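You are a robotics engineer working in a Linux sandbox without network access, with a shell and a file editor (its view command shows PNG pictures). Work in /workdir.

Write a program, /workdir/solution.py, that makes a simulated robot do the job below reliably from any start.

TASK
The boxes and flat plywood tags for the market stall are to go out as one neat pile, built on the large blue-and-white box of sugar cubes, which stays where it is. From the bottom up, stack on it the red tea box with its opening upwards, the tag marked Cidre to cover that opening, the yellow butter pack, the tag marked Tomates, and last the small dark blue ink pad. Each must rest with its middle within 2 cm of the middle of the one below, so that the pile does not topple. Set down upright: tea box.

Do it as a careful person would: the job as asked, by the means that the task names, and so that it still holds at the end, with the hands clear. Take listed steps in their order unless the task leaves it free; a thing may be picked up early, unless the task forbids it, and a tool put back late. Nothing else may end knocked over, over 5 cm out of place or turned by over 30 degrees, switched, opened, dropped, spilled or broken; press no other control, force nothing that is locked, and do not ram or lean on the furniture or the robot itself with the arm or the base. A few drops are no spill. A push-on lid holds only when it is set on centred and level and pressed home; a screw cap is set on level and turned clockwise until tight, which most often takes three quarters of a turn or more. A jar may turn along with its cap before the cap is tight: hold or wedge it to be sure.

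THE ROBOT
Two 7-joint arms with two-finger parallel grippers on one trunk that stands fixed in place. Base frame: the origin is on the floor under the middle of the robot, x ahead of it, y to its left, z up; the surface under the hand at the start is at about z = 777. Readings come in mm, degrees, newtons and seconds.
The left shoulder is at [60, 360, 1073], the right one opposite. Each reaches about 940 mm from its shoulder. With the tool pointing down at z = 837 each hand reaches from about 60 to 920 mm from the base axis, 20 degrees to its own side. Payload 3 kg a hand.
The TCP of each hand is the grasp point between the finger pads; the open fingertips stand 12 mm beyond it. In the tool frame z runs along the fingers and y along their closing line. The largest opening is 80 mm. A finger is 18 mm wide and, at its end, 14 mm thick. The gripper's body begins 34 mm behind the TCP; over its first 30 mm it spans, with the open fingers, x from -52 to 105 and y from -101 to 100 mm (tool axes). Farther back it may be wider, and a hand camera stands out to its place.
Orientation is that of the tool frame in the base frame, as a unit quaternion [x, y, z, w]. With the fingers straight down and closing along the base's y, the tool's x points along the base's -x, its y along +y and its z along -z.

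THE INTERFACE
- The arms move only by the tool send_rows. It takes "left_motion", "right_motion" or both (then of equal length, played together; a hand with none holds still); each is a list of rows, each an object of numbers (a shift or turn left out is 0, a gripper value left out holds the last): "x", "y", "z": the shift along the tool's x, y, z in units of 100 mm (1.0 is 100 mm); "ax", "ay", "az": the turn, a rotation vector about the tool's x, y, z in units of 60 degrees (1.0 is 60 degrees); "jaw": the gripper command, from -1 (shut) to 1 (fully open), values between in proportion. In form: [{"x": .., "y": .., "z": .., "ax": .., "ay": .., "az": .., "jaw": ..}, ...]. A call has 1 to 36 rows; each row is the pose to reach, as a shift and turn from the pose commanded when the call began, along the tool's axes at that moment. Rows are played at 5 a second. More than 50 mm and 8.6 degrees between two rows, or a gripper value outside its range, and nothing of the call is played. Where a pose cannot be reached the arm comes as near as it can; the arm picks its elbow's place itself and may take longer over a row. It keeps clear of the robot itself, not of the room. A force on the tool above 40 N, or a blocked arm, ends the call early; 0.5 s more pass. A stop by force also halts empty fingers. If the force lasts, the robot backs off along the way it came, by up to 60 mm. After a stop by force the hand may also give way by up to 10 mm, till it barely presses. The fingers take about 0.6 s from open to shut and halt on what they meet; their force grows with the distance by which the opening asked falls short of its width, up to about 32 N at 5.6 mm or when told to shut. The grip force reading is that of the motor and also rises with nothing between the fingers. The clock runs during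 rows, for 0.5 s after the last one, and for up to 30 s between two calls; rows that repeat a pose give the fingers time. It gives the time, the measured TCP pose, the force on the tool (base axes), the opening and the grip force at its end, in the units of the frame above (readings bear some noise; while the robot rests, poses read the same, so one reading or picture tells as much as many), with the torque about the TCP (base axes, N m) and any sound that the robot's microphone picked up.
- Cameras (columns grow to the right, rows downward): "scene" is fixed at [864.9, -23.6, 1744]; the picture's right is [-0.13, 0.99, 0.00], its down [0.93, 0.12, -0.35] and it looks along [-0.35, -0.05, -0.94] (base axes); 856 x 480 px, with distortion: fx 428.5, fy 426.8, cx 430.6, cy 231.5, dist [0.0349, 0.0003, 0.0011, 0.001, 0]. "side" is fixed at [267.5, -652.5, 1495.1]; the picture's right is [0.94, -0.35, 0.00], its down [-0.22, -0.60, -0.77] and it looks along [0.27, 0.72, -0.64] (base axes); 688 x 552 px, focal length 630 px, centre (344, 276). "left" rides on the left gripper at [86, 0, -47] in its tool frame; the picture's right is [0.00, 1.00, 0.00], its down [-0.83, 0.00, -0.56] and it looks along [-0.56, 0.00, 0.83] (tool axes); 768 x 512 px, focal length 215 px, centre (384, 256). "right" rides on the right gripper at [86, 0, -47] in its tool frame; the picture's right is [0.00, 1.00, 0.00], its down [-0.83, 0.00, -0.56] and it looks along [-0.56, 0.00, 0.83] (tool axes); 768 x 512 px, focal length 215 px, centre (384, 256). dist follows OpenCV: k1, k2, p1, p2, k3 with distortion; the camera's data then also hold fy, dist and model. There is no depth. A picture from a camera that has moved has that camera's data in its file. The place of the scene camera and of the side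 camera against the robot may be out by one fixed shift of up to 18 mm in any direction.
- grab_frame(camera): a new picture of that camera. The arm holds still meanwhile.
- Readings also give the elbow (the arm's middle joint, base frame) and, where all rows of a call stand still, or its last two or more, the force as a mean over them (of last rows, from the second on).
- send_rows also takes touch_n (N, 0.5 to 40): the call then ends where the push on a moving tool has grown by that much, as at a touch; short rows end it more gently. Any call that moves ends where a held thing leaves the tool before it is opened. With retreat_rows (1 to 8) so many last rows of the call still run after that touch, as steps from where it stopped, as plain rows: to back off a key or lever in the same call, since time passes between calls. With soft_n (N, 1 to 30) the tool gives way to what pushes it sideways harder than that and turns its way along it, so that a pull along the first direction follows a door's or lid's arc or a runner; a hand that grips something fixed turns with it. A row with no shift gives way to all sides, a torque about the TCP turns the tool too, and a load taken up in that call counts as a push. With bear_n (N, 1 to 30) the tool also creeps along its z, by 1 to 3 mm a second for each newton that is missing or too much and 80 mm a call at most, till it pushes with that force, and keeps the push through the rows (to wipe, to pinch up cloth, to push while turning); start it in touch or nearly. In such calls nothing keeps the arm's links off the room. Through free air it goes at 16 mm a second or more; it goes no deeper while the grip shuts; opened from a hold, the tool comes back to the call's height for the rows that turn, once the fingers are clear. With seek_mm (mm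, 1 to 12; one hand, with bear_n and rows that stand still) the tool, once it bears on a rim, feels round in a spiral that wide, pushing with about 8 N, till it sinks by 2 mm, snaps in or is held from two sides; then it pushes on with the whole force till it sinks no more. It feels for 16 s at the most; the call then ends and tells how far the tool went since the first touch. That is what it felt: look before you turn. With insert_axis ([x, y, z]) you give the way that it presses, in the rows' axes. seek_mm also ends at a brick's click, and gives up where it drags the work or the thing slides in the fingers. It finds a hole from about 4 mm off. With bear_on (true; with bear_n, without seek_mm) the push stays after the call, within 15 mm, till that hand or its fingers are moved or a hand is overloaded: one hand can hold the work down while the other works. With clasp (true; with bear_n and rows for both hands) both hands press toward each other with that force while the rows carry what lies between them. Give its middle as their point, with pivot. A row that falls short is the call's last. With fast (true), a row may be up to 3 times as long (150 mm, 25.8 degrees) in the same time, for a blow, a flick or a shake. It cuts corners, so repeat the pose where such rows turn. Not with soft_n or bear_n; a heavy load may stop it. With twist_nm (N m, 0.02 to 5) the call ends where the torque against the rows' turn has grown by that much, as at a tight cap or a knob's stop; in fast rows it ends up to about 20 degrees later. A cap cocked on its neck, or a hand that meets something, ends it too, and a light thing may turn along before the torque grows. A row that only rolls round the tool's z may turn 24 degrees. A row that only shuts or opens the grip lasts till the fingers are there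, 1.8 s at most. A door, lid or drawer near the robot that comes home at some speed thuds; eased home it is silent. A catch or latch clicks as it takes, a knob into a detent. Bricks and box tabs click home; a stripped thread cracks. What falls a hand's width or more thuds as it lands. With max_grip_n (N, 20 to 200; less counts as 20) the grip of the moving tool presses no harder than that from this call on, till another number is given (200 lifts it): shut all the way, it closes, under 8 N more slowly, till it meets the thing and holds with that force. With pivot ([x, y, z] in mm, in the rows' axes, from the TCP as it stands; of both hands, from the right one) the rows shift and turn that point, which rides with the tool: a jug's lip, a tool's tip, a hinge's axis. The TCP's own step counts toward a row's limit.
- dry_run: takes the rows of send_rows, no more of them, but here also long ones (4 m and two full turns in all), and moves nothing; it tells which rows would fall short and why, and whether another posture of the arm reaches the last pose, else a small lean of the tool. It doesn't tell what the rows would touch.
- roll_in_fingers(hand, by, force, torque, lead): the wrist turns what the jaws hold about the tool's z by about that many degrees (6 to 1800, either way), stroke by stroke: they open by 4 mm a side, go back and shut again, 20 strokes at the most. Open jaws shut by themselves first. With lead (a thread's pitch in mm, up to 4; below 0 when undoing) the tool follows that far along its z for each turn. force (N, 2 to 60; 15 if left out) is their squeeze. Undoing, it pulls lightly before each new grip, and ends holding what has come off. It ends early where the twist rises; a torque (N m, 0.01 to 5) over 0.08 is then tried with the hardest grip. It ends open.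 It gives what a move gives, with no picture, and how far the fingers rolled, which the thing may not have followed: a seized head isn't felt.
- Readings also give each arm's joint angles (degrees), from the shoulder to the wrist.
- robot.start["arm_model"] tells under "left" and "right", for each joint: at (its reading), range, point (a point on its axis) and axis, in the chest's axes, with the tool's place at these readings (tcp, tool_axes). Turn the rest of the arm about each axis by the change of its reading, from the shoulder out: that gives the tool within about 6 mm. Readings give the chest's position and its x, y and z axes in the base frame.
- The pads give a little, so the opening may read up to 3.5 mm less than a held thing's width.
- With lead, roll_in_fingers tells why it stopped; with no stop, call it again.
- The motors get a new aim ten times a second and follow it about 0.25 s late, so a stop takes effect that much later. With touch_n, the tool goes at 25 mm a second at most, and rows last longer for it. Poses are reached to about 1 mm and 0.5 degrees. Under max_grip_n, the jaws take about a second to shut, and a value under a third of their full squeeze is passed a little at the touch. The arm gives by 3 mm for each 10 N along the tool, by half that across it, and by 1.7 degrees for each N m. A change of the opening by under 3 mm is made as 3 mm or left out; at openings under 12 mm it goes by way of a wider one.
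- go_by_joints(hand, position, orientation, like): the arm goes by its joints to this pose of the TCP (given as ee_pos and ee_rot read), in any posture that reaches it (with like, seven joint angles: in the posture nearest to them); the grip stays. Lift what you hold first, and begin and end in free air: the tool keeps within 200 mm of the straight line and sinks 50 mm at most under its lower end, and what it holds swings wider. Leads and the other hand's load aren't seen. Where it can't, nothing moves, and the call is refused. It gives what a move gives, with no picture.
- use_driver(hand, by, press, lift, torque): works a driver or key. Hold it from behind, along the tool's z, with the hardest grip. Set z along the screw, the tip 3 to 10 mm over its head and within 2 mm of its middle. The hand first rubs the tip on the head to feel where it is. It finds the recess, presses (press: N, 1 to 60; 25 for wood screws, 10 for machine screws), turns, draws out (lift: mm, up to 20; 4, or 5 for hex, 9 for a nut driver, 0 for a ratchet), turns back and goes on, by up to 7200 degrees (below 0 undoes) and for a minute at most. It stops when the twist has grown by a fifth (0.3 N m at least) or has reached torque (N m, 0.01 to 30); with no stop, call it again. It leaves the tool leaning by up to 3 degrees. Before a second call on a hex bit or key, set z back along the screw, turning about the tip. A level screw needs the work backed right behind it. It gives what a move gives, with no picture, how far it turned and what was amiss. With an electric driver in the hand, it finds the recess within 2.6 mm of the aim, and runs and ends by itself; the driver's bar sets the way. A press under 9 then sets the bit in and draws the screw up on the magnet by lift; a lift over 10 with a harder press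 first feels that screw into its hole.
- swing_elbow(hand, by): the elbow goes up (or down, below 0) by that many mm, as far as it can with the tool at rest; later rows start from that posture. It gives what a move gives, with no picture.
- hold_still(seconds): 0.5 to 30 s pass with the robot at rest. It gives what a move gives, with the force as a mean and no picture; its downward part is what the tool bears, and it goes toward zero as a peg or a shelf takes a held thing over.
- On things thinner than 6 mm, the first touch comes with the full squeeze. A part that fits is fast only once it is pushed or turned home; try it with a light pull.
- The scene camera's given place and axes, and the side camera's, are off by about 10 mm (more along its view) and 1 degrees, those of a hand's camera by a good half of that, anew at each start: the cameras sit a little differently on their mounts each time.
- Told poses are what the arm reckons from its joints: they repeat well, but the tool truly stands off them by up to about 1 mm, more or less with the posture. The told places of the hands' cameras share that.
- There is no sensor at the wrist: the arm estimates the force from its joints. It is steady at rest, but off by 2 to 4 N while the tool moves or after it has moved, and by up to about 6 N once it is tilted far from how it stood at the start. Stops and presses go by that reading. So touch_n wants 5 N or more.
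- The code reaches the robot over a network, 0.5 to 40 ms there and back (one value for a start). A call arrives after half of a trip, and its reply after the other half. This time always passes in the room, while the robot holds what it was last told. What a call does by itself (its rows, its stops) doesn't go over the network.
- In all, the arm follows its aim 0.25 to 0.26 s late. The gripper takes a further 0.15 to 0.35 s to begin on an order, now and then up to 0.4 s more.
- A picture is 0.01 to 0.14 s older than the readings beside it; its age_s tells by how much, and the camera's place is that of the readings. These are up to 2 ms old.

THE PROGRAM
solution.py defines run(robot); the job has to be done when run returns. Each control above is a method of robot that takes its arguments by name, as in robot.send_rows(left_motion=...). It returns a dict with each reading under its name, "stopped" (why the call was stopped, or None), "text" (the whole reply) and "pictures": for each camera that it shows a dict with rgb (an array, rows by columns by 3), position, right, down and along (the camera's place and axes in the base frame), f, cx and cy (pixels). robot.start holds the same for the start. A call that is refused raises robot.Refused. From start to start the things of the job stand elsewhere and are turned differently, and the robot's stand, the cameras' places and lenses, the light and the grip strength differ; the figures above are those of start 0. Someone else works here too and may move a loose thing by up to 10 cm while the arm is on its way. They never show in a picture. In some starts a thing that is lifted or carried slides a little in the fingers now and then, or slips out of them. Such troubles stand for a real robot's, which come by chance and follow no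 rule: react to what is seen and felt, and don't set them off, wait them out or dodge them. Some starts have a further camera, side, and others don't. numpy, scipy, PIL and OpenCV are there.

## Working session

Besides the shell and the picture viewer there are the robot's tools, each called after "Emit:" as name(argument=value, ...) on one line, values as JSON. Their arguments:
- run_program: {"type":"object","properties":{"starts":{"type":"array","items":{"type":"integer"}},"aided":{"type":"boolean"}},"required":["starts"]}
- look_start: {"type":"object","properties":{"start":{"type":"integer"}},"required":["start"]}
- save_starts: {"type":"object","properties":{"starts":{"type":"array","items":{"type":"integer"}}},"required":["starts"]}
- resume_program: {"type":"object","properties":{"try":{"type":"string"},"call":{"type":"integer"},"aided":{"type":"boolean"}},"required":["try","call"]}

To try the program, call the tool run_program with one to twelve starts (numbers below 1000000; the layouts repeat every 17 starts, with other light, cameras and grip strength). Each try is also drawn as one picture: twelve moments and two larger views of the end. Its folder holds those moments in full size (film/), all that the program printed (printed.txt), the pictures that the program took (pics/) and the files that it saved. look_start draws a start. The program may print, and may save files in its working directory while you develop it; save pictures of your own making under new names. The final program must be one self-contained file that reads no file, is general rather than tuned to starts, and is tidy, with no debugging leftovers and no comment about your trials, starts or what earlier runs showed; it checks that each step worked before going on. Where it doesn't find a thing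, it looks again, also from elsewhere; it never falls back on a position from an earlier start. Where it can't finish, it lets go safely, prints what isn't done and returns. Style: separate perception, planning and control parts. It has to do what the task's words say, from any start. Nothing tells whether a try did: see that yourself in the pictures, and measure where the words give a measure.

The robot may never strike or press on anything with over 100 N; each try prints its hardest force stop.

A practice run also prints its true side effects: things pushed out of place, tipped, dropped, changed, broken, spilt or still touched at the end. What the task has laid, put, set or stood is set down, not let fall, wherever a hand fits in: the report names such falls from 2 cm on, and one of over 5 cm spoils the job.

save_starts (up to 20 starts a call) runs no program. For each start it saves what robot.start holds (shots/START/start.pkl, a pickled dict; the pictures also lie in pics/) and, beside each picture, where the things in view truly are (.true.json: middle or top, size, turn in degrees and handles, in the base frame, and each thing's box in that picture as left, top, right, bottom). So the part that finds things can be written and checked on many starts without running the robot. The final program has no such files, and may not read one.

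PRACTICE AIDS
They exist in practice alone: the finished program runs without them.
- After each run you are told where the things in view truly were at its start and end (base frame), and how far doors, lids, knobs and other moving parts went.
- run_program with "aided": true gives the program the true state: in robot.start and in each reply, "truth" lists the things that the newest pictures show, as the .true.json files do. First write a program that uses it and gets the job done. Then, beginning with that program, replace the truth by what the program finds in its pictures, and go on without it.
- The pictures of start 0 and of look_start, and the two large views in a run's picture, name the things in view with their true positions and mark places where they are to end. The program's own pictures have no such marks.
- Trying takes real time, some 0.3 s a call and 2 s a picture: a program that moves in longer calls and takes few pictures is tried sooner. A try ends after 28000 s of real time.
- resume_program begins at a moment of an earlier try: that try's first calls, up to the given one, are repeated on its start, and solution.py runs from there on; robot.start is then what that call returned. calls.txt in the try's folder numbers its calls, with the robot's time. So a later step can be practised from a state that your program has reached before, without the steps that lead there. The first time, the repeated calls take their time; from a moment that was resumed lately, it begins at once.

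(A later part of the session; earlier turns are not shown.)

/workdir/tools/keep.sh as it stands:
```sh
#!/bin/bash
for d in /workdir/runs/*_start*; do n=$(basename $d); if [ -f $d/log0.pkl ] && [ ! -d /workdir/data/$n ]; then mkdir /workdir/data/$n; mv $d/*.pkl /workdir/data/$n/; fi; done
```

Emit:
run_program(starts=[97,98,101,102,105,107], aided=true)

```text
start 97: the program ran to its end; ended at 1435 s after 1033 calls; force stops 0; side effects: cold butter block tipped; picture: runs/018_start97/film.png
truly, at the start (base frame, mm): tea box middle [574.0, 822.0, 827.0], turned 6.0 degrees; sugar box middle [537.0, 370.0, 815.0], turned -7.0 degrees; plywood crate tag middle [271.0, 221.0, 789.0], turned 6.0 degrees; butter pack middle [574.0, 233.0, 808.0], turned 6.0 degrees; plywood crate tag middle [334.0, 493.0, 789.0], turned 6.0 degrees; ink pad middle [246.0, 299.0, 795.0], turned 6.0 degrees; clothes peg jaw middle [370.0, 631.0, 793.0], turned to -0.0 degrees (shut 0.0, open 17.0); clothes peg middle [361.0, 633.0, 793.0], turned 81.0 degrees; clothes peg jaw middle [308.0, 639.0, 793.0], turned to -0.0 degrees (shut 0.0, open 17.0); brown door handle middle [872.0, 52.0, 1060.0], turned to -0.0 degrees (shut 0.0, open 35.0); clothes peg middle [311.0, 648.0, 793.0], turned -15.0 degrees; clothes peg jaw middle [262.0, 679.0, 793.0], turned to -0.0 degrees (shut 0.0, open 17.0); date stamp middle [660.0, 500.0, 824.0], turned 6.0 degrees; clothes peg middle [258.0, 687.0, 793.0], turned 36.0 degrees; clothes peg jaw middle [317.0, 725.0, 793.0], turned to -0.0 degrees (shut 0.0, open 17.0); clothes peg middle [315.0, 734.0, 793.0], turned 15.0 degrees
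truly, at the end (base frame, mm): tea box middle [537.0, 369.0, 881.0], turned -7.0 degrees; sugar box middle [537.0, 370.0, 815.0], turned -7.0 degrees; plywood crate tag middle [536.0, 369.0, 921.0], turned -7.0 degrees; butter pack middle [298.0, 213.0, 838.0], turned -56.0 degrees; plywood crate tag middle [334.0, 493.0, 789.0], turned 6.0 degrees; ink pad middle [499.0, 648.0, 795.0], turned 5.0 degrees; clothes peg middle [258.0, 687.0, 793.0], turned 36.0 degrees; clothes peg jaw middle [262.0, 679.0, 793.0], turned to -0.0 degrees (shut 0.0, open 17.0); clothes peg middle [315.0, 734.0, 793.0], turned 15.0 degrees; clothes peg middle [311.0, 648.0, 793.0], turned -15.0 degrees; clothes peg jaw middle [317.0, 725.0, 793.0], turned to -0.0 degrees (shut 0.0, open 17.0); clothes peg jaw middle [308.0, 639.0, 793.0], turned to -0.0 degrees (shut 0.0, open 17.0); clothes peg middle [361.0, 633.0, 793.0], turned 81.0 degrees; clothes peg jaw middle [370.0, 631.0, 793.0], turned to -0.0 degrees (shut 0.0, open 17.0)
truly, parts that move: clothes peg jaw turns from 0 (shut) to 17 (open) degrees: -0 at the start, -0 to -0 on the way, -0 at the end; clothes peg jaw turns from 0 (shut) to 17 (open) degrees: -0 at the start, -0 to -0 on the way, -0 at the end; brown door handle turns from 0 (shut) to 35 (open) degrees: -0 at the start, -0 to -0 on the way, -0 at the end; clothes peg jaw turns from 0 (shut) to 17 (open) degrees: -0 at the start, -0 to -0 on the way, -0 at the end; clothes peg jaw turns from 0 (shut) to 17 (open) degrees: -0 at the start, -0 to -0 on the way, -0 at the end; clothes peg jaw turns from 0 (shut) to 17 (open) degrees: -0 at the start, -0 to -0 on the way, -0 at the end

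start 98: the program ran to its end; ended at 392 s after 349 calls; force stops 0; side effects: none; picture: runs/018_start98/film.png
truly, at the start (base frame, mm): tea box middle [692.0, 658.0, 813.0], turned -1.0 degrees; sugar box middle [665.0, 521.0, 801.0], turned 173.0 degrees; plywood crate tag middle [370.0, 371.0, 775.0], turned -1.0 degrees; butter pack middle [655.0, 194.0, 794.0], turned -1.0 degrees; plywood crate tag middle [449.0, 451.0, 775.0], turned -1.0 degrees; ink pad middle [294.0, 158.0, 781.0], turned -1.0 degrees; clothes peg jaw middle [439.0, 577.0, 779.0], turned to -0.0 degrees (shut 0.0, open 17.0); clothes peg middle [443.0, 585.0, 779.0], turned -21.0 degrees; clothes peg middle [490.0, 566.0, 779.0], turned 74.0 degrees; clothes peg jaw middle [499.0, 563.0, 779.0], turned to -0.0 degrees (shut 0.0, open 17.0); clothes peg jaw middle [398.0, 623.0, 779.0], turned to -0.0 degrees (shut 0.0, open 17.0); clothes peg middle [394.0, 631.0, 779.0], turned 29.0 degrees; clothes peg jaw middle [458.0, 661.0, 779.0], turned to -0.0 degrees (shut 0.0, open 17.0); clothes peg middle [457.0, 670.0, 779.0], turned 9.0 degrees; date stamp middle [772.0, 399.0, 810.0], turned -1.0 degrees
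truly, at the end (base frame, mm): tea box middle [667.0, 520.0, 867.0], turned -7.0 degrees; sugar box middle [665.0, 521.0, 801.0], turned 173.0 degrees; plywood crate tag middle [667.0, 521.0, 907.0], turned -6.0 degrees; butter pack middle [666.0, 522.0, 929.0], turned -6.0 degrees; plywood crate tag middle [666.0, 522.0, 950.0], turned -6.0 degrees; ink pad middle [666.0, 521.0, 958.0], turned -6.0 degrees; clothes peg middle [394.0, 631.0, 779.0], turned 29.0 degrees; clothes peg jaw middle [398.0, 623.0, 779.0], turned to -0.0 degrees (shut 0.0, open 17.0); clothes peg middle [443.0, 585.0, 779.0], turned -21.0 degrees; clothes peg jaw middle [439.0, 577.0, 779.0], turned to -0.0 degrees (shut 0.0, open 17.0); clothes peg middle [457.0, 670.0, 779.0], turned 9.0 degrees; clothes peg jaw middle [458.0, 661.0, 779.0], turned to -0.0 degrees (shut 0.0, open 17.0); clothes peg middle [490.0, 566.0, 779.0], turned 74.0 degrees
truly, parts that move: clothes peg jaw turns from 0 (shut) to 17 (open) degrees: -0 at the start, -0 to -0 on the way, -0 at the end; clothes peg jaw turns from 0 (shut) to 17 (open) degrees: -0 at the start, -0 to -0 on the way, -0 at the end; clothes peg jaw turns from 0 (shut) to 17 (open) degrees: -0 at the start, -0 to -0 on the way, -0 at the end; clothes peg jaw turns from 0 (shut) to 17 (open) degrees: -0 at the start, -0 to -0 on the way, -0 at the end; sink light switch turns from 0 (shut) to 50 (open) degrees: -0 at the start, -0 to -0 on the way, -0 at the end; brown door handle turns from 0 (shut) to 35 (open) degrees: -0 at the start, -0 to -0 on the way, -0 at the end; clothes peg jaw turns from 0 (shut) to 17 (open) degrees: -0 at the start, -0 to -0 on the way, -0 at the end

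start 101: the program ran to its end; ended at 745 s after 472 calls; force stops 0; side effects: none; picture: runs/018_start101/film.png
truly, at the start (base frame, mm): tea box middle [926.0, 107.0, 808.0], turned -38.0 degrees; sugar box middle [818.0, -22.0, 796.0], turned -132.0 degrees; plywood crate tag middle [593.0, 98.0, 770.0], turned -38.0 degrees; butter pack middle [640.0, -329.0, 789.0], turned -38.0 degrees; plywood crate tag middle [453.0, 48.0, 770.0], turned -38.0 degrees; ink pad middle [510.0, -247.0, 776.0], turned -38.0 degrees; clothes peg jaw middle [776.0, 306.0, 774.0], turned to -0.0 degrees (shut 0.0, open 17.0); clothes peg middle [785.0, 310.0, 774.0], turned -58.0 degrees; clothes peg middle [812.0, 266.0, 774.0], turned 37.0 degrees; clothes peg jaw middle [817.0, 258.0, 774.0], turned to -0.0 degrees (shut 0.0, open 17.0); clothes peg jaw middle [771.0, 367.0, 774.0], turned to -0.0 degrees (shut 0.0, open 17.0); clothes peg middle [773.0, 376.0, 774.0], turned -8.0 degrees; clothes peg jaw middle [842.0, 362.0, 774.0], turned to -0.0 degrees (shut 0.0, open 17.0); clothes peg middle [847.0, 370.0, 774.0], turned -28.0 degrees; ashtray middle [776.0, -412.0, 813.0], turned -38.0 degrees
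truly, at the end (base frame, mm): tea box middle [819.0, -23.0, 862.0], turned 48.0 degrees; sugar box middle [818.0, -22.0, 796.0], turned -132.0 degrees; plywood crate tag middle [819.0, -25.0, 902.0], turned 48.0 degrees; butter pack middle [821.0, -24.0, 924.0], turned -132.0 degrees; plywood crate tag middle [821.0, -26.0, 945.0], turned -131.0 degrees; ink pad middle [821.0, -25.0, 953.0], turned 49.0 degrees; sink light switch middle [783.0, -469.0, 1110.0], turned to -0.0 degrees (shut 0.0, open 50.0); brown door handle middle [660.0, -664.0, 1040.0], turned to -0.0 degrees (shut 0.0, open 35.0)
truly, parts that move: clothes peg jaw turns from 0 (shut) to 17 (open) degrees: -0 at the start, -0 to -0 on the way, -0 at the end; clothes peg jaw turns from 0 (shut) to 17 (open) degrees: -0 at the start, -0 to -0 on the way, -0 at the end; clothes peg jaw turns from 0 (shut) to 17 (open) degrees: -0 at the start, -0 to -0 on the way, -0 at the end; clothes peg jaw turns from 0 (shut) to 17 (open) degrees: -0 at the start, -0 to -0 on the way, -0 at the end; brown door handle turns from 0 (shut) to 35 (open) degrees: -0 at the start, -0 to -0 on the way, -0 at the end; clothes peg jaw turns from 0 (shut) to 17 (open) degrees: -0 at the start, -0 to -0 on the way, -0 at the end; sink light switch turns from 0 (shut) to 50 (open) degrees: -0 at the start, -0 to -0 on the way, -0 at the end

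start 102: the program ran to its end; ended at 203 s after 142 calls; force stops 0; side effects: shelf tea box tipped; shelf tea box was dropped, not set down; tea box was let fall 9 cm into its place; picture: runs/018_start102/film.png
truly, at the start (base frame, mm): tea box middle [855.0, 28.0, 816.0], turned -49.0 degrees; sugar box middle [702.0, -85.0, 804.0], turned -50.0 degrees; plywood crate tag middle [413.0, -27.0, 778.0], turned -49.0 degrees; butter pack middle [741.0, -286.0, 797.0], turned -49.0 degrees; plywood crate tag middle [629.0, 158.0, 778.0], turned -49.0 degrees; ink pad middle [399.0, -109.0, 784.0], turned -49.0 degrees; sink light switch middle [738.0, -528.0, 1118.0], turned to -0.0 degrees (shut 0.0, open 50.0); clothes peg jaw middle [737.0, 171.0, 782.0], turned to -0.0 degrees (shut 0.0, open 17.0); clothes peg jaw middle [742.0, 232.0, 782.0], turned to -0.0 degrees (shut 0.0, open 17.0); clothes peg middle [746.0, 173.0, 782.0], turned -69.0 degrees; clothes peg middle [746.0, 240.0, 782.0], turned -19.0 degrees; clothes peg middle [763.0, 125.0, 782.0], turned 26.0 degrees; clothes peg jaw middle [767.0, 117.0, 782.0], turned to -0.0 degrees (shut 0.0, open 17.0); ashtray middle [741.0, -471.0, 821.0], turned -49.0 degrees
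truly, at the end (base frame, mm): tea box middle [795.0, 10.0, 810.0], turned -53.0 degrees; sugar box middle [702.0, -85.0, 804.0], turned -50.0 degrees; plywood crate tag middle [413.0, -27.0, 778.0], turned -49.0 degrees; butter pack middle [741.0, -286.0, 797.0], turned -49.0 degrees; plywood crate tag middle [629.0, 158.0, 778.0], turned -49.0 degrees; ink pad middle [399.0, -109.0, 784.0], turned -49.0 degrees; brown door handle middle [580.0, -697.0, 1048.0], turned to -0.0 degrees (shut 0.0, open 35.0); sink light switch middle [738.0, -528.0, 1118.0], turned to -0.0 degrees (shut 0.0, open 50.0)
truly, parts that move: sink light switch turns from 0 (shut) to 50 (open) degrees: -0 at the start, -0 to -0 on the way, -0 at the end; clothes peg jaw turns from 0 (shut) to 17 (open) degrees: -0 at the start, -0 to -0 on the way, -0 at the end; clothes peg jaw turns from 0 (shut) to 17 (open) degrees: -0 at the start, -0 to -0 on the way, -0 at the end; clothes peg jaw turns from 0 (shut) to 17 (open) degrees: -0 at the start, -0 to -0 on the way, -0 at the end; brown door handle turns from 0 (shut) to 35 (open) degrees: -0 at the start, -0 to -0 on the way, -0 at the end; clothes peg jaw turns from 0 (shut) to 17 (open) degrees: -0 at the start, -0 to -0 on the way, -0 at the end; clothes peg jaw turns from 0 (shut) to 17 (open) degrees: -0 at the start, -0 to -0 on the way, -0 at the end

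start 105: the program ran to its end; ended at 787 s after 533 calls; force stops 0; side effects: none; picture: runs/018_start105/film.png
truly, at the start (base frame, mm): tea box middle [801.0, -101.0, 810.0], turned -47.0 degrees; sugar box middle [499.0, -184.0, 798.0], turned 68.0 degrees; plywood crate tag middle [437.0, -42.0, 772.0], turned -47.0 degrees; butter pack middle [636.0, -398.0, 791.0], turned -47.0 degrees; plywood crate tag middle [583.0, -23.0, 772.0], turned -47.0 degrees; ink pad middle [382.0, -298.0, 778.0], turned -47.0 degrees; sink light switch middle [718.0, -587.0, 1112.0], turned to -0.0 degrees (shut 0.0, open 50.0); ashtray middle [720.0, -530.0, 815.0], turned -47.0 degrees; date stamp middle [775.0, -334.0, 807.0], turned -47.0 degrees; brown door handle middle [567.0, -761.0, 1043.0], turned to -0.0 degrees (shut 0.0, open 35.0)
truly, at the end (base frame, mm): tea box middle [499.0, -182.0, 864.0], turned 68.0 degrees; sugar box middle [499.0, -184.0, 798.0], turned 68.0 degrees; plywood crate tag middle [498.0, -183.0, 904.0], turned -112.0 degrees; butter pack middle [497.0, -185.0, 926.0], turned 67.0 degrees; plywood crate tag middle [497.0, -184.0, 947.0], turned -111.0 degrees; ink pad middle [494.0, -184.0, 955.0], turned -112.0 degrees; brown door handle middle [567.0, -761.0, 1043.0], turned to -0.0 degrees (shut 0.0, open 35.0); sink light switch middle [718.0, -587.0, 1112.0], turned to -0.0 degrees (shut 0.0, open 50.0)
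truly, parts that move: sink light switch turns from 0 (shut) to 50 (open) degrees: -0 at the start, -0 to -0 on the way, -0 at the end; brown door handle turns from 0 (shut) to 35 (open) degrees: -0 at the start, -0 to -0 on the way, -0 at the end; clothes peg jaw turns from 0 (shut) to 17 (open) degrees: -0 at the start, -0 to -0 on the way, -0 at the end; clothes peg jaw turns from 0 (shut) to 17 (open) degrees: -0 at the start, -0 to -0 on the way, -0 at the end; clothes peg jaw turns from 0 (shut) to 17 (open) degrees: -0 at the start, -0 to -0 on the way, -0 at the end; clothes peg jaw turns from 0 (shut) to 17 (open) degrees: -0 at the start, -0 to -0 on the way, -0 at the end; clothes peg jaw turns from 0 (shut) to 17 (open) degrees: -0 at the start, -0 to -0 on the way, -0 at the end; brown door turns from 0 (shut) to 92 (open) degrees: 0 at the start, 0 to 0 on the way, 0 at the end

start 107: the program ran to its end; ended at 717 s after 490 calls; force stops 0; side effects: ink pad tipped; picture: runs/018_start107/film.png
truly, at the start (base frame, mm): tea box middle [880.0, -11.0, 823.0], turned -46.0 degrees; sugar box middle [703.0, -43.0, 811.0], turned -15.0 degrees; plywood crate tag middle [464.0, -10.0, 786.0], turned -46.0 degrees; butter pack middle [473.0, -276.0, 804.0], turned -46.0 degrees; plywood crate tag middle [533.0, 32.0, 786.0], turned -46.0 degrees; ink pad middle [466.0, -130.0, 791.0], turned -46.0 degrees; clothes peg middle [735.0, 163.0, 789.0], turned 29.0 degrees; clothes peg jaw middle [739.0, 155.0, 789.0], turned to -0.0 degrees (shut 0.0, open 17.0); clothes peg jaw middle [706.0, 208.0, 789.0], turned to -0.0 degrees (shut 0.0, open 17.0); clothes peg middle [715.0, 211.0, 789.0], turned -66.0 degrees; clothes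 peg jaw middle [709.0, 269.0, 789.0], turned to -0.0 degrees (shut 0.0, open 17.0); clothes peg middle [713.0, 277.0, 789.0], turned -16.0 degrees; clothes peg jaw middle [779.0, 254.0, 789.0], turned to -0.0 degrees (shut 0.0, open 17.0); clothes peg middle [785.0, 261.0, 789.0], turned -36.0 degrees; brown door handle middle [583.0, -660.0, 1056.0], turned to -0.0 degrees (shut 0.0, open 35.0); date stamp middle [817.0, -154.0, 820.0], turned -46.0 degrees
truly, at the end (base frame, mm): tea box middle [705.0, -44.0, 877.0], turned -15.0 degrees; sugar box middle [703.0, -43.0, 811.0], turned -15.0 degrees; plywood crate tag middle [704.0, -43.0, 918.0], turned -15.0 degrees; butter pack middle [702.0, -43.0, 939.0], turned -15.0 degrees; plywood crate tag middle [704.0, -43.0, 960.0], turned 165.0 degrees; ink pad middle [370.0, -93.0, 829.0], turned 119.0 degrees; brown door handle middle [583.0, -660.0, 1056.0], turned to -0.0 degrees (shut 0.0, open 35.0)
truly, parts that move: clothes peg jaw turns from 0 (shut) to 17 (open) degrees: -0 at the start, -0 to -0 on the way, -0 at the end; clothes peg jaw turns from 0 (shut) to 17 (open) degrees: -0 at the start, -0 to -0 on the way, -0 at the end; clothes peg jaw turns from 0 (shut) to 17 (open) degrees: -0 at the start, -0 to -0 on the way, -0 at the end; clothes peg jaw turns from 0 (shut) to 17 (open) degrees: -0 at the start, -0 to -0 on the way, -0 at the end; brown door handle turns from 0 (shut) to 35 (open) degrees: -0 at the start, -0 to -0 on the way, -0 at the end; clothes peg jaw turns from 0 (shut) to 17 (open) degrees: -0 at the start, -0 to -0 on the way, -0 at the end; brown door turns from 0 (shut) to 92 (open) degrees: 0 at the start, 0 to 0 on the way, 0 at the end
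```

```bash
cd /workdir && ls && ls tools src && cat tools/build.sh && cat tools/sum.sh && wc -l src/*.py
```

```text
data
final.py
pics
runs
shots
solution.py
src
src_bak1
src_bak2
src_bak3
src_bak4
src_bak5
start0
tools
viz
src:
00_head.py
10_see.py
15_find.py
20_plan.py
30_arm.py
35_spy.py
40_aided1.py
40_aided2.py
40_job.py
50_spy.py
55_drop.py

tools:
belowtest.py
build.sh
caltest.py
centre.py
cluttest.py
cluttest2.py
cluttest3.py
dat.py
ed.py
env.py
ev.py
expbase.py
findtest.py
fittest.py
keep.sh
layouts.py
lidtest.py
mc.py
mctop.py
mkcache.py
mkscenes.py
mont.py
plantest.py
redo.py
showfail.py
stamp.py
sum.sh
summ.py
survtest.py
tagcache.py
tagtest.py
toptest.py
tracktest.py
#!/bin/bash
cd /workdir; cat src/00_head.py src/10_see.py <(echo) src/15_find.py src/20_plan.py src/30_arm.py src/40_job.py > final.py
if [ "$1" = drop ]; then cat final.py src/50_spy.py src/55_drop.py > solution.py; elif [ "$1" = dev ]; then cat final.py src/50_spy.py > solution.py; else cp final.py solution.py; fi
python3 -c "import solution" && wc -l solution.py; awk 'length>120{print "long line",FNR,length}' final.py
#!/bin/bash
cd /workdir; tools/keep.sh
for d in runs/$1_start*; do echo "== ${d#runs/} plans: $(grep '^PLAN' $d/printed.txt | awk '{printf "%s%s ", substr($3=="tag"?$4:$3,1,3), $5=="STACK"?"":"/"$5}')"; grep 'Setback\|BIGERR\|MOVED\|dry\|CRASH\|crack\|NO PLAN\|Not stacked\|Stopping\|not found' $d/printed.txt | sed 's/; the commanded.*//; s/stopped in row//; s/Setback with the/SB/' | cut -c1-140 | head -${2:-12}; done
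   269 src/00_head.py
   206 src/10_see.py
   546 src/15_find.py
   619 src/20_plan.py
   162 src/30_arm.py
    27 src/35_spy.py
   131 src/40_aided1.py
   105 src/40_aided2.py
   234 src/40_job.py
    71 src/50_spy.py
    16 src/55_drop.py
  2386 total
```

```bash
cd /workdir && tools/sum.sh 018 70 2>&1 | cut -c1-220 | head -400
```

```text
== 018_start101 plans: tea/REMOVE tea tea Cid Cid/PUSH Cid but but/REMOVE but Tom Tom/PUSH Tom ink ink ink ink 
SB tea box: INJECTED drop at [-81.  33. 103.]
  FIND #131 tea box 5 views sup 0.25 ov 0.17 merit 0.37 at [768. -57. 890.] yaw 11 tilt 0 LIE(0, -90) err [25.4 -0.6 28. ] 0.2 ttilt 0 BIGER
  FIND #131 tea box 5 views sup 0.25 ov 0.17 merit 0.37 at [768. -57. 890.] yaw 11 tilt 0 LIE(0, -90) err [25.4 -0.6 28. ] 0.2 ttilt 0 BIGER
  FIND #131 sugar box 5 views sup 0.19 ov 0.25 merit 0.36 at [888.  53. 795.] yaw 51 tilt 0 err [-102.9    1.9   -1. ] 2.5 ttilt 0 BIGERR [1
SB tag Cidre: INJECTED drop at [-20.  92. 129.]
SB butter pack: INJECTED drop at [-103.  -22.  164.]
SB tag Tomates: INJECTED drop at [-56. 111. 173.]
  CONFIRM ink pad sup 0.36 ov 0.11 merit 0.44 gap 8.3 7.3 at [ 509. -256.  776.] yaw 134 tilt 0 err [ 4.1 -7.6 -0.1] -7.7 ttilt 0 BIGERR
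SB ink pad: the ink pad does not show where it should be
SB ink pad:  7 (right hand): the held thing left the tool
SB ink pad: the ink pad does not show where it should be
== 018_start102 plans: tea 
SB tea box: INJECTED drop at [ -4. -62. 102.]
NO PLAN
NO PLAN
NO PLAN
Stopping: no move is left that would bring the pile on.
Not stacked: tea box, tag Cidre, butter pack, tag Tomates, ink pad.
== 018_start105 plans: ink/REMOVE ink/REMOVE tea tea tea/PUSH tea/PUSH tea/PUSH tea/PUSH tea Cid Cid/PUSH Cid but but/PUSH but/REMOVE but/REMOVE but Tom ink 
SB ink pad: the ink pad does not show where it should be
SB tea box: there is nothing between the fingers
SB tea box: INJECTED drop at [ 69. -90. 104.]
SB tea box: the tea box does not show where it should be
SB tag Cidre: INJECTED drop at [ 34.  34. 131.]
SB butter pack: INJECTED drop at [-51. -70. 165.]
  dry right hand would fall short: row 4, 5, 6, 7 (row 4: joint 2, 7 at its end (1 is at the shoulder); short by 2.0 mm and 8.0 degrees; ano
  dry right hand would fall short: row 4, 5, 6, 7 (row 4: joint 2, 7 at its end (1 is at the shoulder); short by 2.0 mm and 6.0 degrees; ano
  dry right hand would fall short: row 4, 5, 6, 7 (row 4: joint 2, 7 at its end (1 is at the shoulder); short by 2.0 mm and 7.0 degrees; ano
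NO PLAN
SB butter pack: the butter pack does not show where it should be
== 018_start107 plans: Cid/PUSH tea tea/REMOVE tea tea Cid Cid but Tom Tom ink ink/REMOVE ink/REMOVE ink/REMOVE 
SB tea box:  3 (left hand): the held thing left the tool
SB tea box: the tea box does not show where it should be
SB tag Cidre: INJECTED drop at [ 79.  -2. 130.]
SB tag Tomates: INJECTED drop at [109. -19. 171.]
SB ink pad: INJECTED drop at [ 99.  67. 185.]
SB ink pad: the ink pad does not show where it should be
  FIND #389 ink pad 5 views sup 0.61 ov 0.49 merit 0.95 at [1216.  228.  791.] yaw 152 tilt 0 LIE(180, 0) err [-128.8 -895.4  -37.8] 32.5 tt
  FIND #405 ink pad 10 views sup 0.72 ov 0.53 merit 1.10 at [1191.  220.  799.] yaw 125 tilt 14 LIE(180, 0) err [-124.2 -869.7  -30. ] 5.9 t
NO PLAN
  TRACK #420 ink pad 5 sup 0.54 ov 0.42 merit 0.84 gap 10.6 15.2 at [1183.  216.  805.] yaw 117 tilt 26 LIE(180, 0) err [-124.  -861.1  -23.
  FIND #420 ink pad 5 views sup 0.49 ov 0.51 merit 0.85 at [1283.  106.  808.] yaw 168 tilt 67 LIE(90, 0) err [-268.7 -894.9  -20.7] 48.6 tt
  FIND #436 ink pad 10 views sup 0.53 ov 0.54 merit 0.91 at [ 378. -104.  828.] yaw 143 tilt 0 LIE(0, -90) err [-13.   -1.6  -0.5] 23.9 ttil
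  TRACK #436 ink pad 10 sup 0.63 ov 0.42 merit 0.93 gap 10.3 9.1 at [1183.  216.  804.] yaw 118 tilt 20 LIE(180, 0) err [-123.6 -860.6  -25.
  FIND #452 ink pad 5 views sup 0.62 ov 0.58 merit 1.02 at [ 712. -375.  807.] yaw 176 tilt 10 LIE(180, 0) err [-412.5 -162.9  -21.6] 56.9 t
NO PLAN
  TRACK #457 ink pad 1 sup 0.10 ov 0.20 merit 0.24 gap 6.0 4.0 at [ 717. -378.  809.] yaw 173 tilt 8 LIE(180, 0) err [-417.7 -165.4  -19.9] 
SB ink pad: the ink pad does not show where it should be
  TRACK #473 ink pad 5 sup 0.11 ov 0.27 merit 0.30 gap 11.3 11.2 at [ 720. -380.  801.] yaw 169 tilt 17 LIE(180, 0) err [-420.7 -167.3  -28.
  FIND #473 ink pad 5 views sup 0.72 ov 0.50 merit 1.07 at [1165.  248.  797.] yaw 140 tilt 8 LIE(180, 0) err [ -87.8 -860.8  -31.7] 21.4 tt
NO PLAN
  TRACK #489 ink pad 5 sup 0.59 ov 0.44 merit 0.90 gap 9.2 18.4 at [1160.  245.  804.] yaw 139 tilt 26 LIE(180, 0) err [ -87.1 -854.5  -25. 
  FIND #489 ink pad 5 views sup 0.63 ov 0.54 merit 1.01 at [1255.  130.  813.] yaw 126 tilt 29 LIE(180, 0) err [-234.3 -882.5  -15.7] 6.9 tt
  TRACK #489 ink pad 5 sup 0.73 ov 0.53 merit 1.10 gap 2.1 1.3 at [1254.  131.  814.] yaw 125 tilt 29 LIE(180, 0) err [-232.6 -881.3  -15. ]
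NO PLAN
NO PLAN
Stopping: no move is left that would bring the pile on.
Not stacked: ink pad.
== 018_start97 plans: Cid/PUSH but/REMOVE ink/REMOVE tea ink/REMOVE ink/REMOVE tea/PUSH tea/PUSH tea/PUSH tea/PUSH tea Cid but but/REMOVE but/REMOVE but/REMOVE but/REMOVE but/REMOVE but/REMOVE but/REMOVE but/REMOVE but/R
  FIND #32 tea box 10 views sup 0.35 ov 0.36 merit 0.60 at [541. 682. 858.] yaw -4 tilt 0 LIE(0, -90) err [ -47.6 -135.9   30.7] -10.2 ttilt
SB tea box: INJECTED drop at [  1. -63. 127.]
SB ink pad: the ink pad does not show where it should be
SB tea box: the tea box does not show where it should be
SB tea box: the tea box does not show where it should be
SB butter pack: INJECTED drop at [-81.  78. 165.]
SB butter pack:  6 (right hand): the held thing left the tool
SB butter pack: the right hand fell short by 68 mm
  dry right hand would fall short: row 6, 7, 8, 9, 10, 11 (row 6: the arm would meet the other arm; short by 12.0 mm and 1.0 degrees; anothe
  dry right hand would fall short: row 6, 7, 8, 9, 10, 11 (row 6: the arm would meet the other arm; short by 12.0 mm and 1.0 degrees; anothe
  dry right hand would fall short: row 6, 7, 8, 9, 10, 11 (row 6: the arm would meet the other arm; short by 21.0 mm and 2.0 degrees; anothe
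  dry right hand would fall short: row 6, 7, 8, 9, 10, 11 (row 6: the arm would meet the other arm; short by 12.0 mm and 1.0 degrees; anothe
  dry right hand would fall short: row 6, 7, 8, 9, 10, 11 (row 6: the arm would meet the other arm; short by 20.0 mm and 2.0 degrees; anothe
  dry right hand would fall short: row 6, 7, 8, 9, 10, 11 (row 6: the arm would meet the other arm; short by 24.0 mm and 2.0 degrees; anothe
  dry right hand would fall short: row 6, 7, 8, 9, 10, 11 (row 6: the arm would meet the other arm; short by 18.0 mm and 2.0 degrees; anothe
  dry right hand would fall short: row 6, 7, 8, 9, 10, 11 (row 6: the arm would meet the other arm; short by 24.0 mm and 2.0 degrees; anothe
  dry right hand would fall short: row 6, 7, 8, 9, 10, 11 (row 6: the arm would meet the other arm; short by 23.0 mm and 2.0 degrees; anothe
SB butter pack: the right hand fell short by 71 mm
SB butter pack: the right hand fell short by 86 mm
SB butter pack: the right hand fell short by 67 mm
  dry right hand would fall short: row 6, 7, 8, 9, 10, 11 (row 6: the arm would meet the other arm; short by 8.0 mm and 1.0 degrees; another
  dry right hand would fall short: row 6, 7, 8, 9, 10, 11 (row 6: the arm would meet the other arm; short by 17.0 mm and 2.0 degrees; anothe
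  dry right hand would fall short: row 6, 7, 8, 9, 10, 11 (row 6: the arm would meet the other arm; short by 21.0 mm and 2.0 degrees; anothe
  dry right hand would fall short: row 7, 8, 9, 10, 11 (row 7: the arm would meet the other arm; short by 97.0 mm and 10.0 degrees; another 
  dry right hand would fall short: row 6, 7, 8, 9, 10, 11 (row 6: the arm would meet the other arm; short by 4.0 mm and 1.0 degrees; another
  dry right hand would fall short: row 6, 7, 8, 9, 10, 11 (row 6: the arm would meet the other arm; short by 9.0 mm and 1.0 degrees; another
  dry right hand would fall short: row 6, 7, 8, 9, 10, 11 (row 6: the arm would meet the other arm; short by 12.0 mm and 1.0 degrees; anothe
  dry right hand would fall short: row 6, 7, 8, 9, 10, 11 (row 6: the arm would meet the other arm; short by 15.0 mm and 2.0 degrees; anothe
SB butter pack: the right hand fell short by 62 mm
SB butter pack: the right hand fell short by 80 mm
SB butter pack: the right hand fell short by 65 mm
  dry right hand would fall short: row 6, 7, 9, 10, 11 (row 6: the arm would meet the other arm; short by 6.0 mm and 1.0 degrees; another po
  dry right hand would fall short: row 6, 7, 8, 9, 10, 11 (row 6: the arm would meet the other arm; short by 12.0 mm and 1.0 degrees; anothe
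  dry right hand would fall short: row 6, 7, 8, 9, 10, 11 (row 6: the arm would meet the other arm; short by 18.0 mm and 2.0 degrees; anothe
  dry right hand would fall short: row 7, 9, 10, 11 (row 7: the arm would meet the other arm; short by 94.0 mm and 10.0 degrees; another pos
SB butter pack: the right hand fell short by 63 mm
SB butter pack: the right hand fell short by 76 mm
SB butter pack: the right hand fell short by 98 mm
SB butter pack: the right hand fell short by 70 mm
  dry right hand would fall short: row 7, 9, 10, 11 (row 7: the arm would meet the other arm; short by 84.0 mm and 9.0 degrees; another post
  dry right hand would fall short: row 6, 7, 8, 9, 10, 11 (row 6: the arm would meet the other arm; short by 6.0 mm and 1.0 degrees; another
  dry right hand would fall short: row 6, 7, 8, 9, 10, 11 (row 6: the arm would meet the other arm; short by 12.0 mm and 1.0 degrees; anothe
SB butter pack: the right hand fell short by 39 mm
SB butter pack: the right hand fell short by 65 mm
SB butter pack:  5 (right hand): the held thing left the tool
SB butter pack: the right hand fell short by 69 mm
SB butter pack: the right hand fell short by 69 mm
SB butter pack: the right hand fell short by 64 mm
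SB butter pack: the right hand fell short by 61 mm
SB butter pack: the right hand fell short by 54 mm
SB butter pack: the right hand fell short by 39 mm
SB butter pack: the right hand fell short by 57 mm
SB butter pack: the right hand fell short by 47 mm
SB butter pack: the right hand fell short by 45 mm
SB butter pack: the right hand fell short by 72 mm
SB butter pack: the right hand fell short by 67 mm
Not stacked: butter pack, tag Tomates, ink pad.
== 018_start98 plans: tea Cid Tom/REMOVE Cid but but/PUSH but Tom ink ink ink 
  TRACK #107 tea box held sup 0.79 ov 0.64 merit 1.24 gap 12.1 1.7 at [665. 521. 891.] yaw 173 tilt 2 err [ -2.    0.  -12.2] -0.3 ttilt 0 B
SB tag Cidre:  3 (left hand): the held thing left the tool
SB butter pack: INJECTED drop at [-10. 101. 163.]
  !! MOVED butter pack [663.0, 419.0, 794.0] -> [651.0, 334.0, 794.0] reach_for/attempt/run/run
SB butter pack: the butter pack does not show where it should be
SB ink pad:  5 (left hand): the held thing left the tool
SB ink pad:  3 (left hand): the held thing left the tool
```

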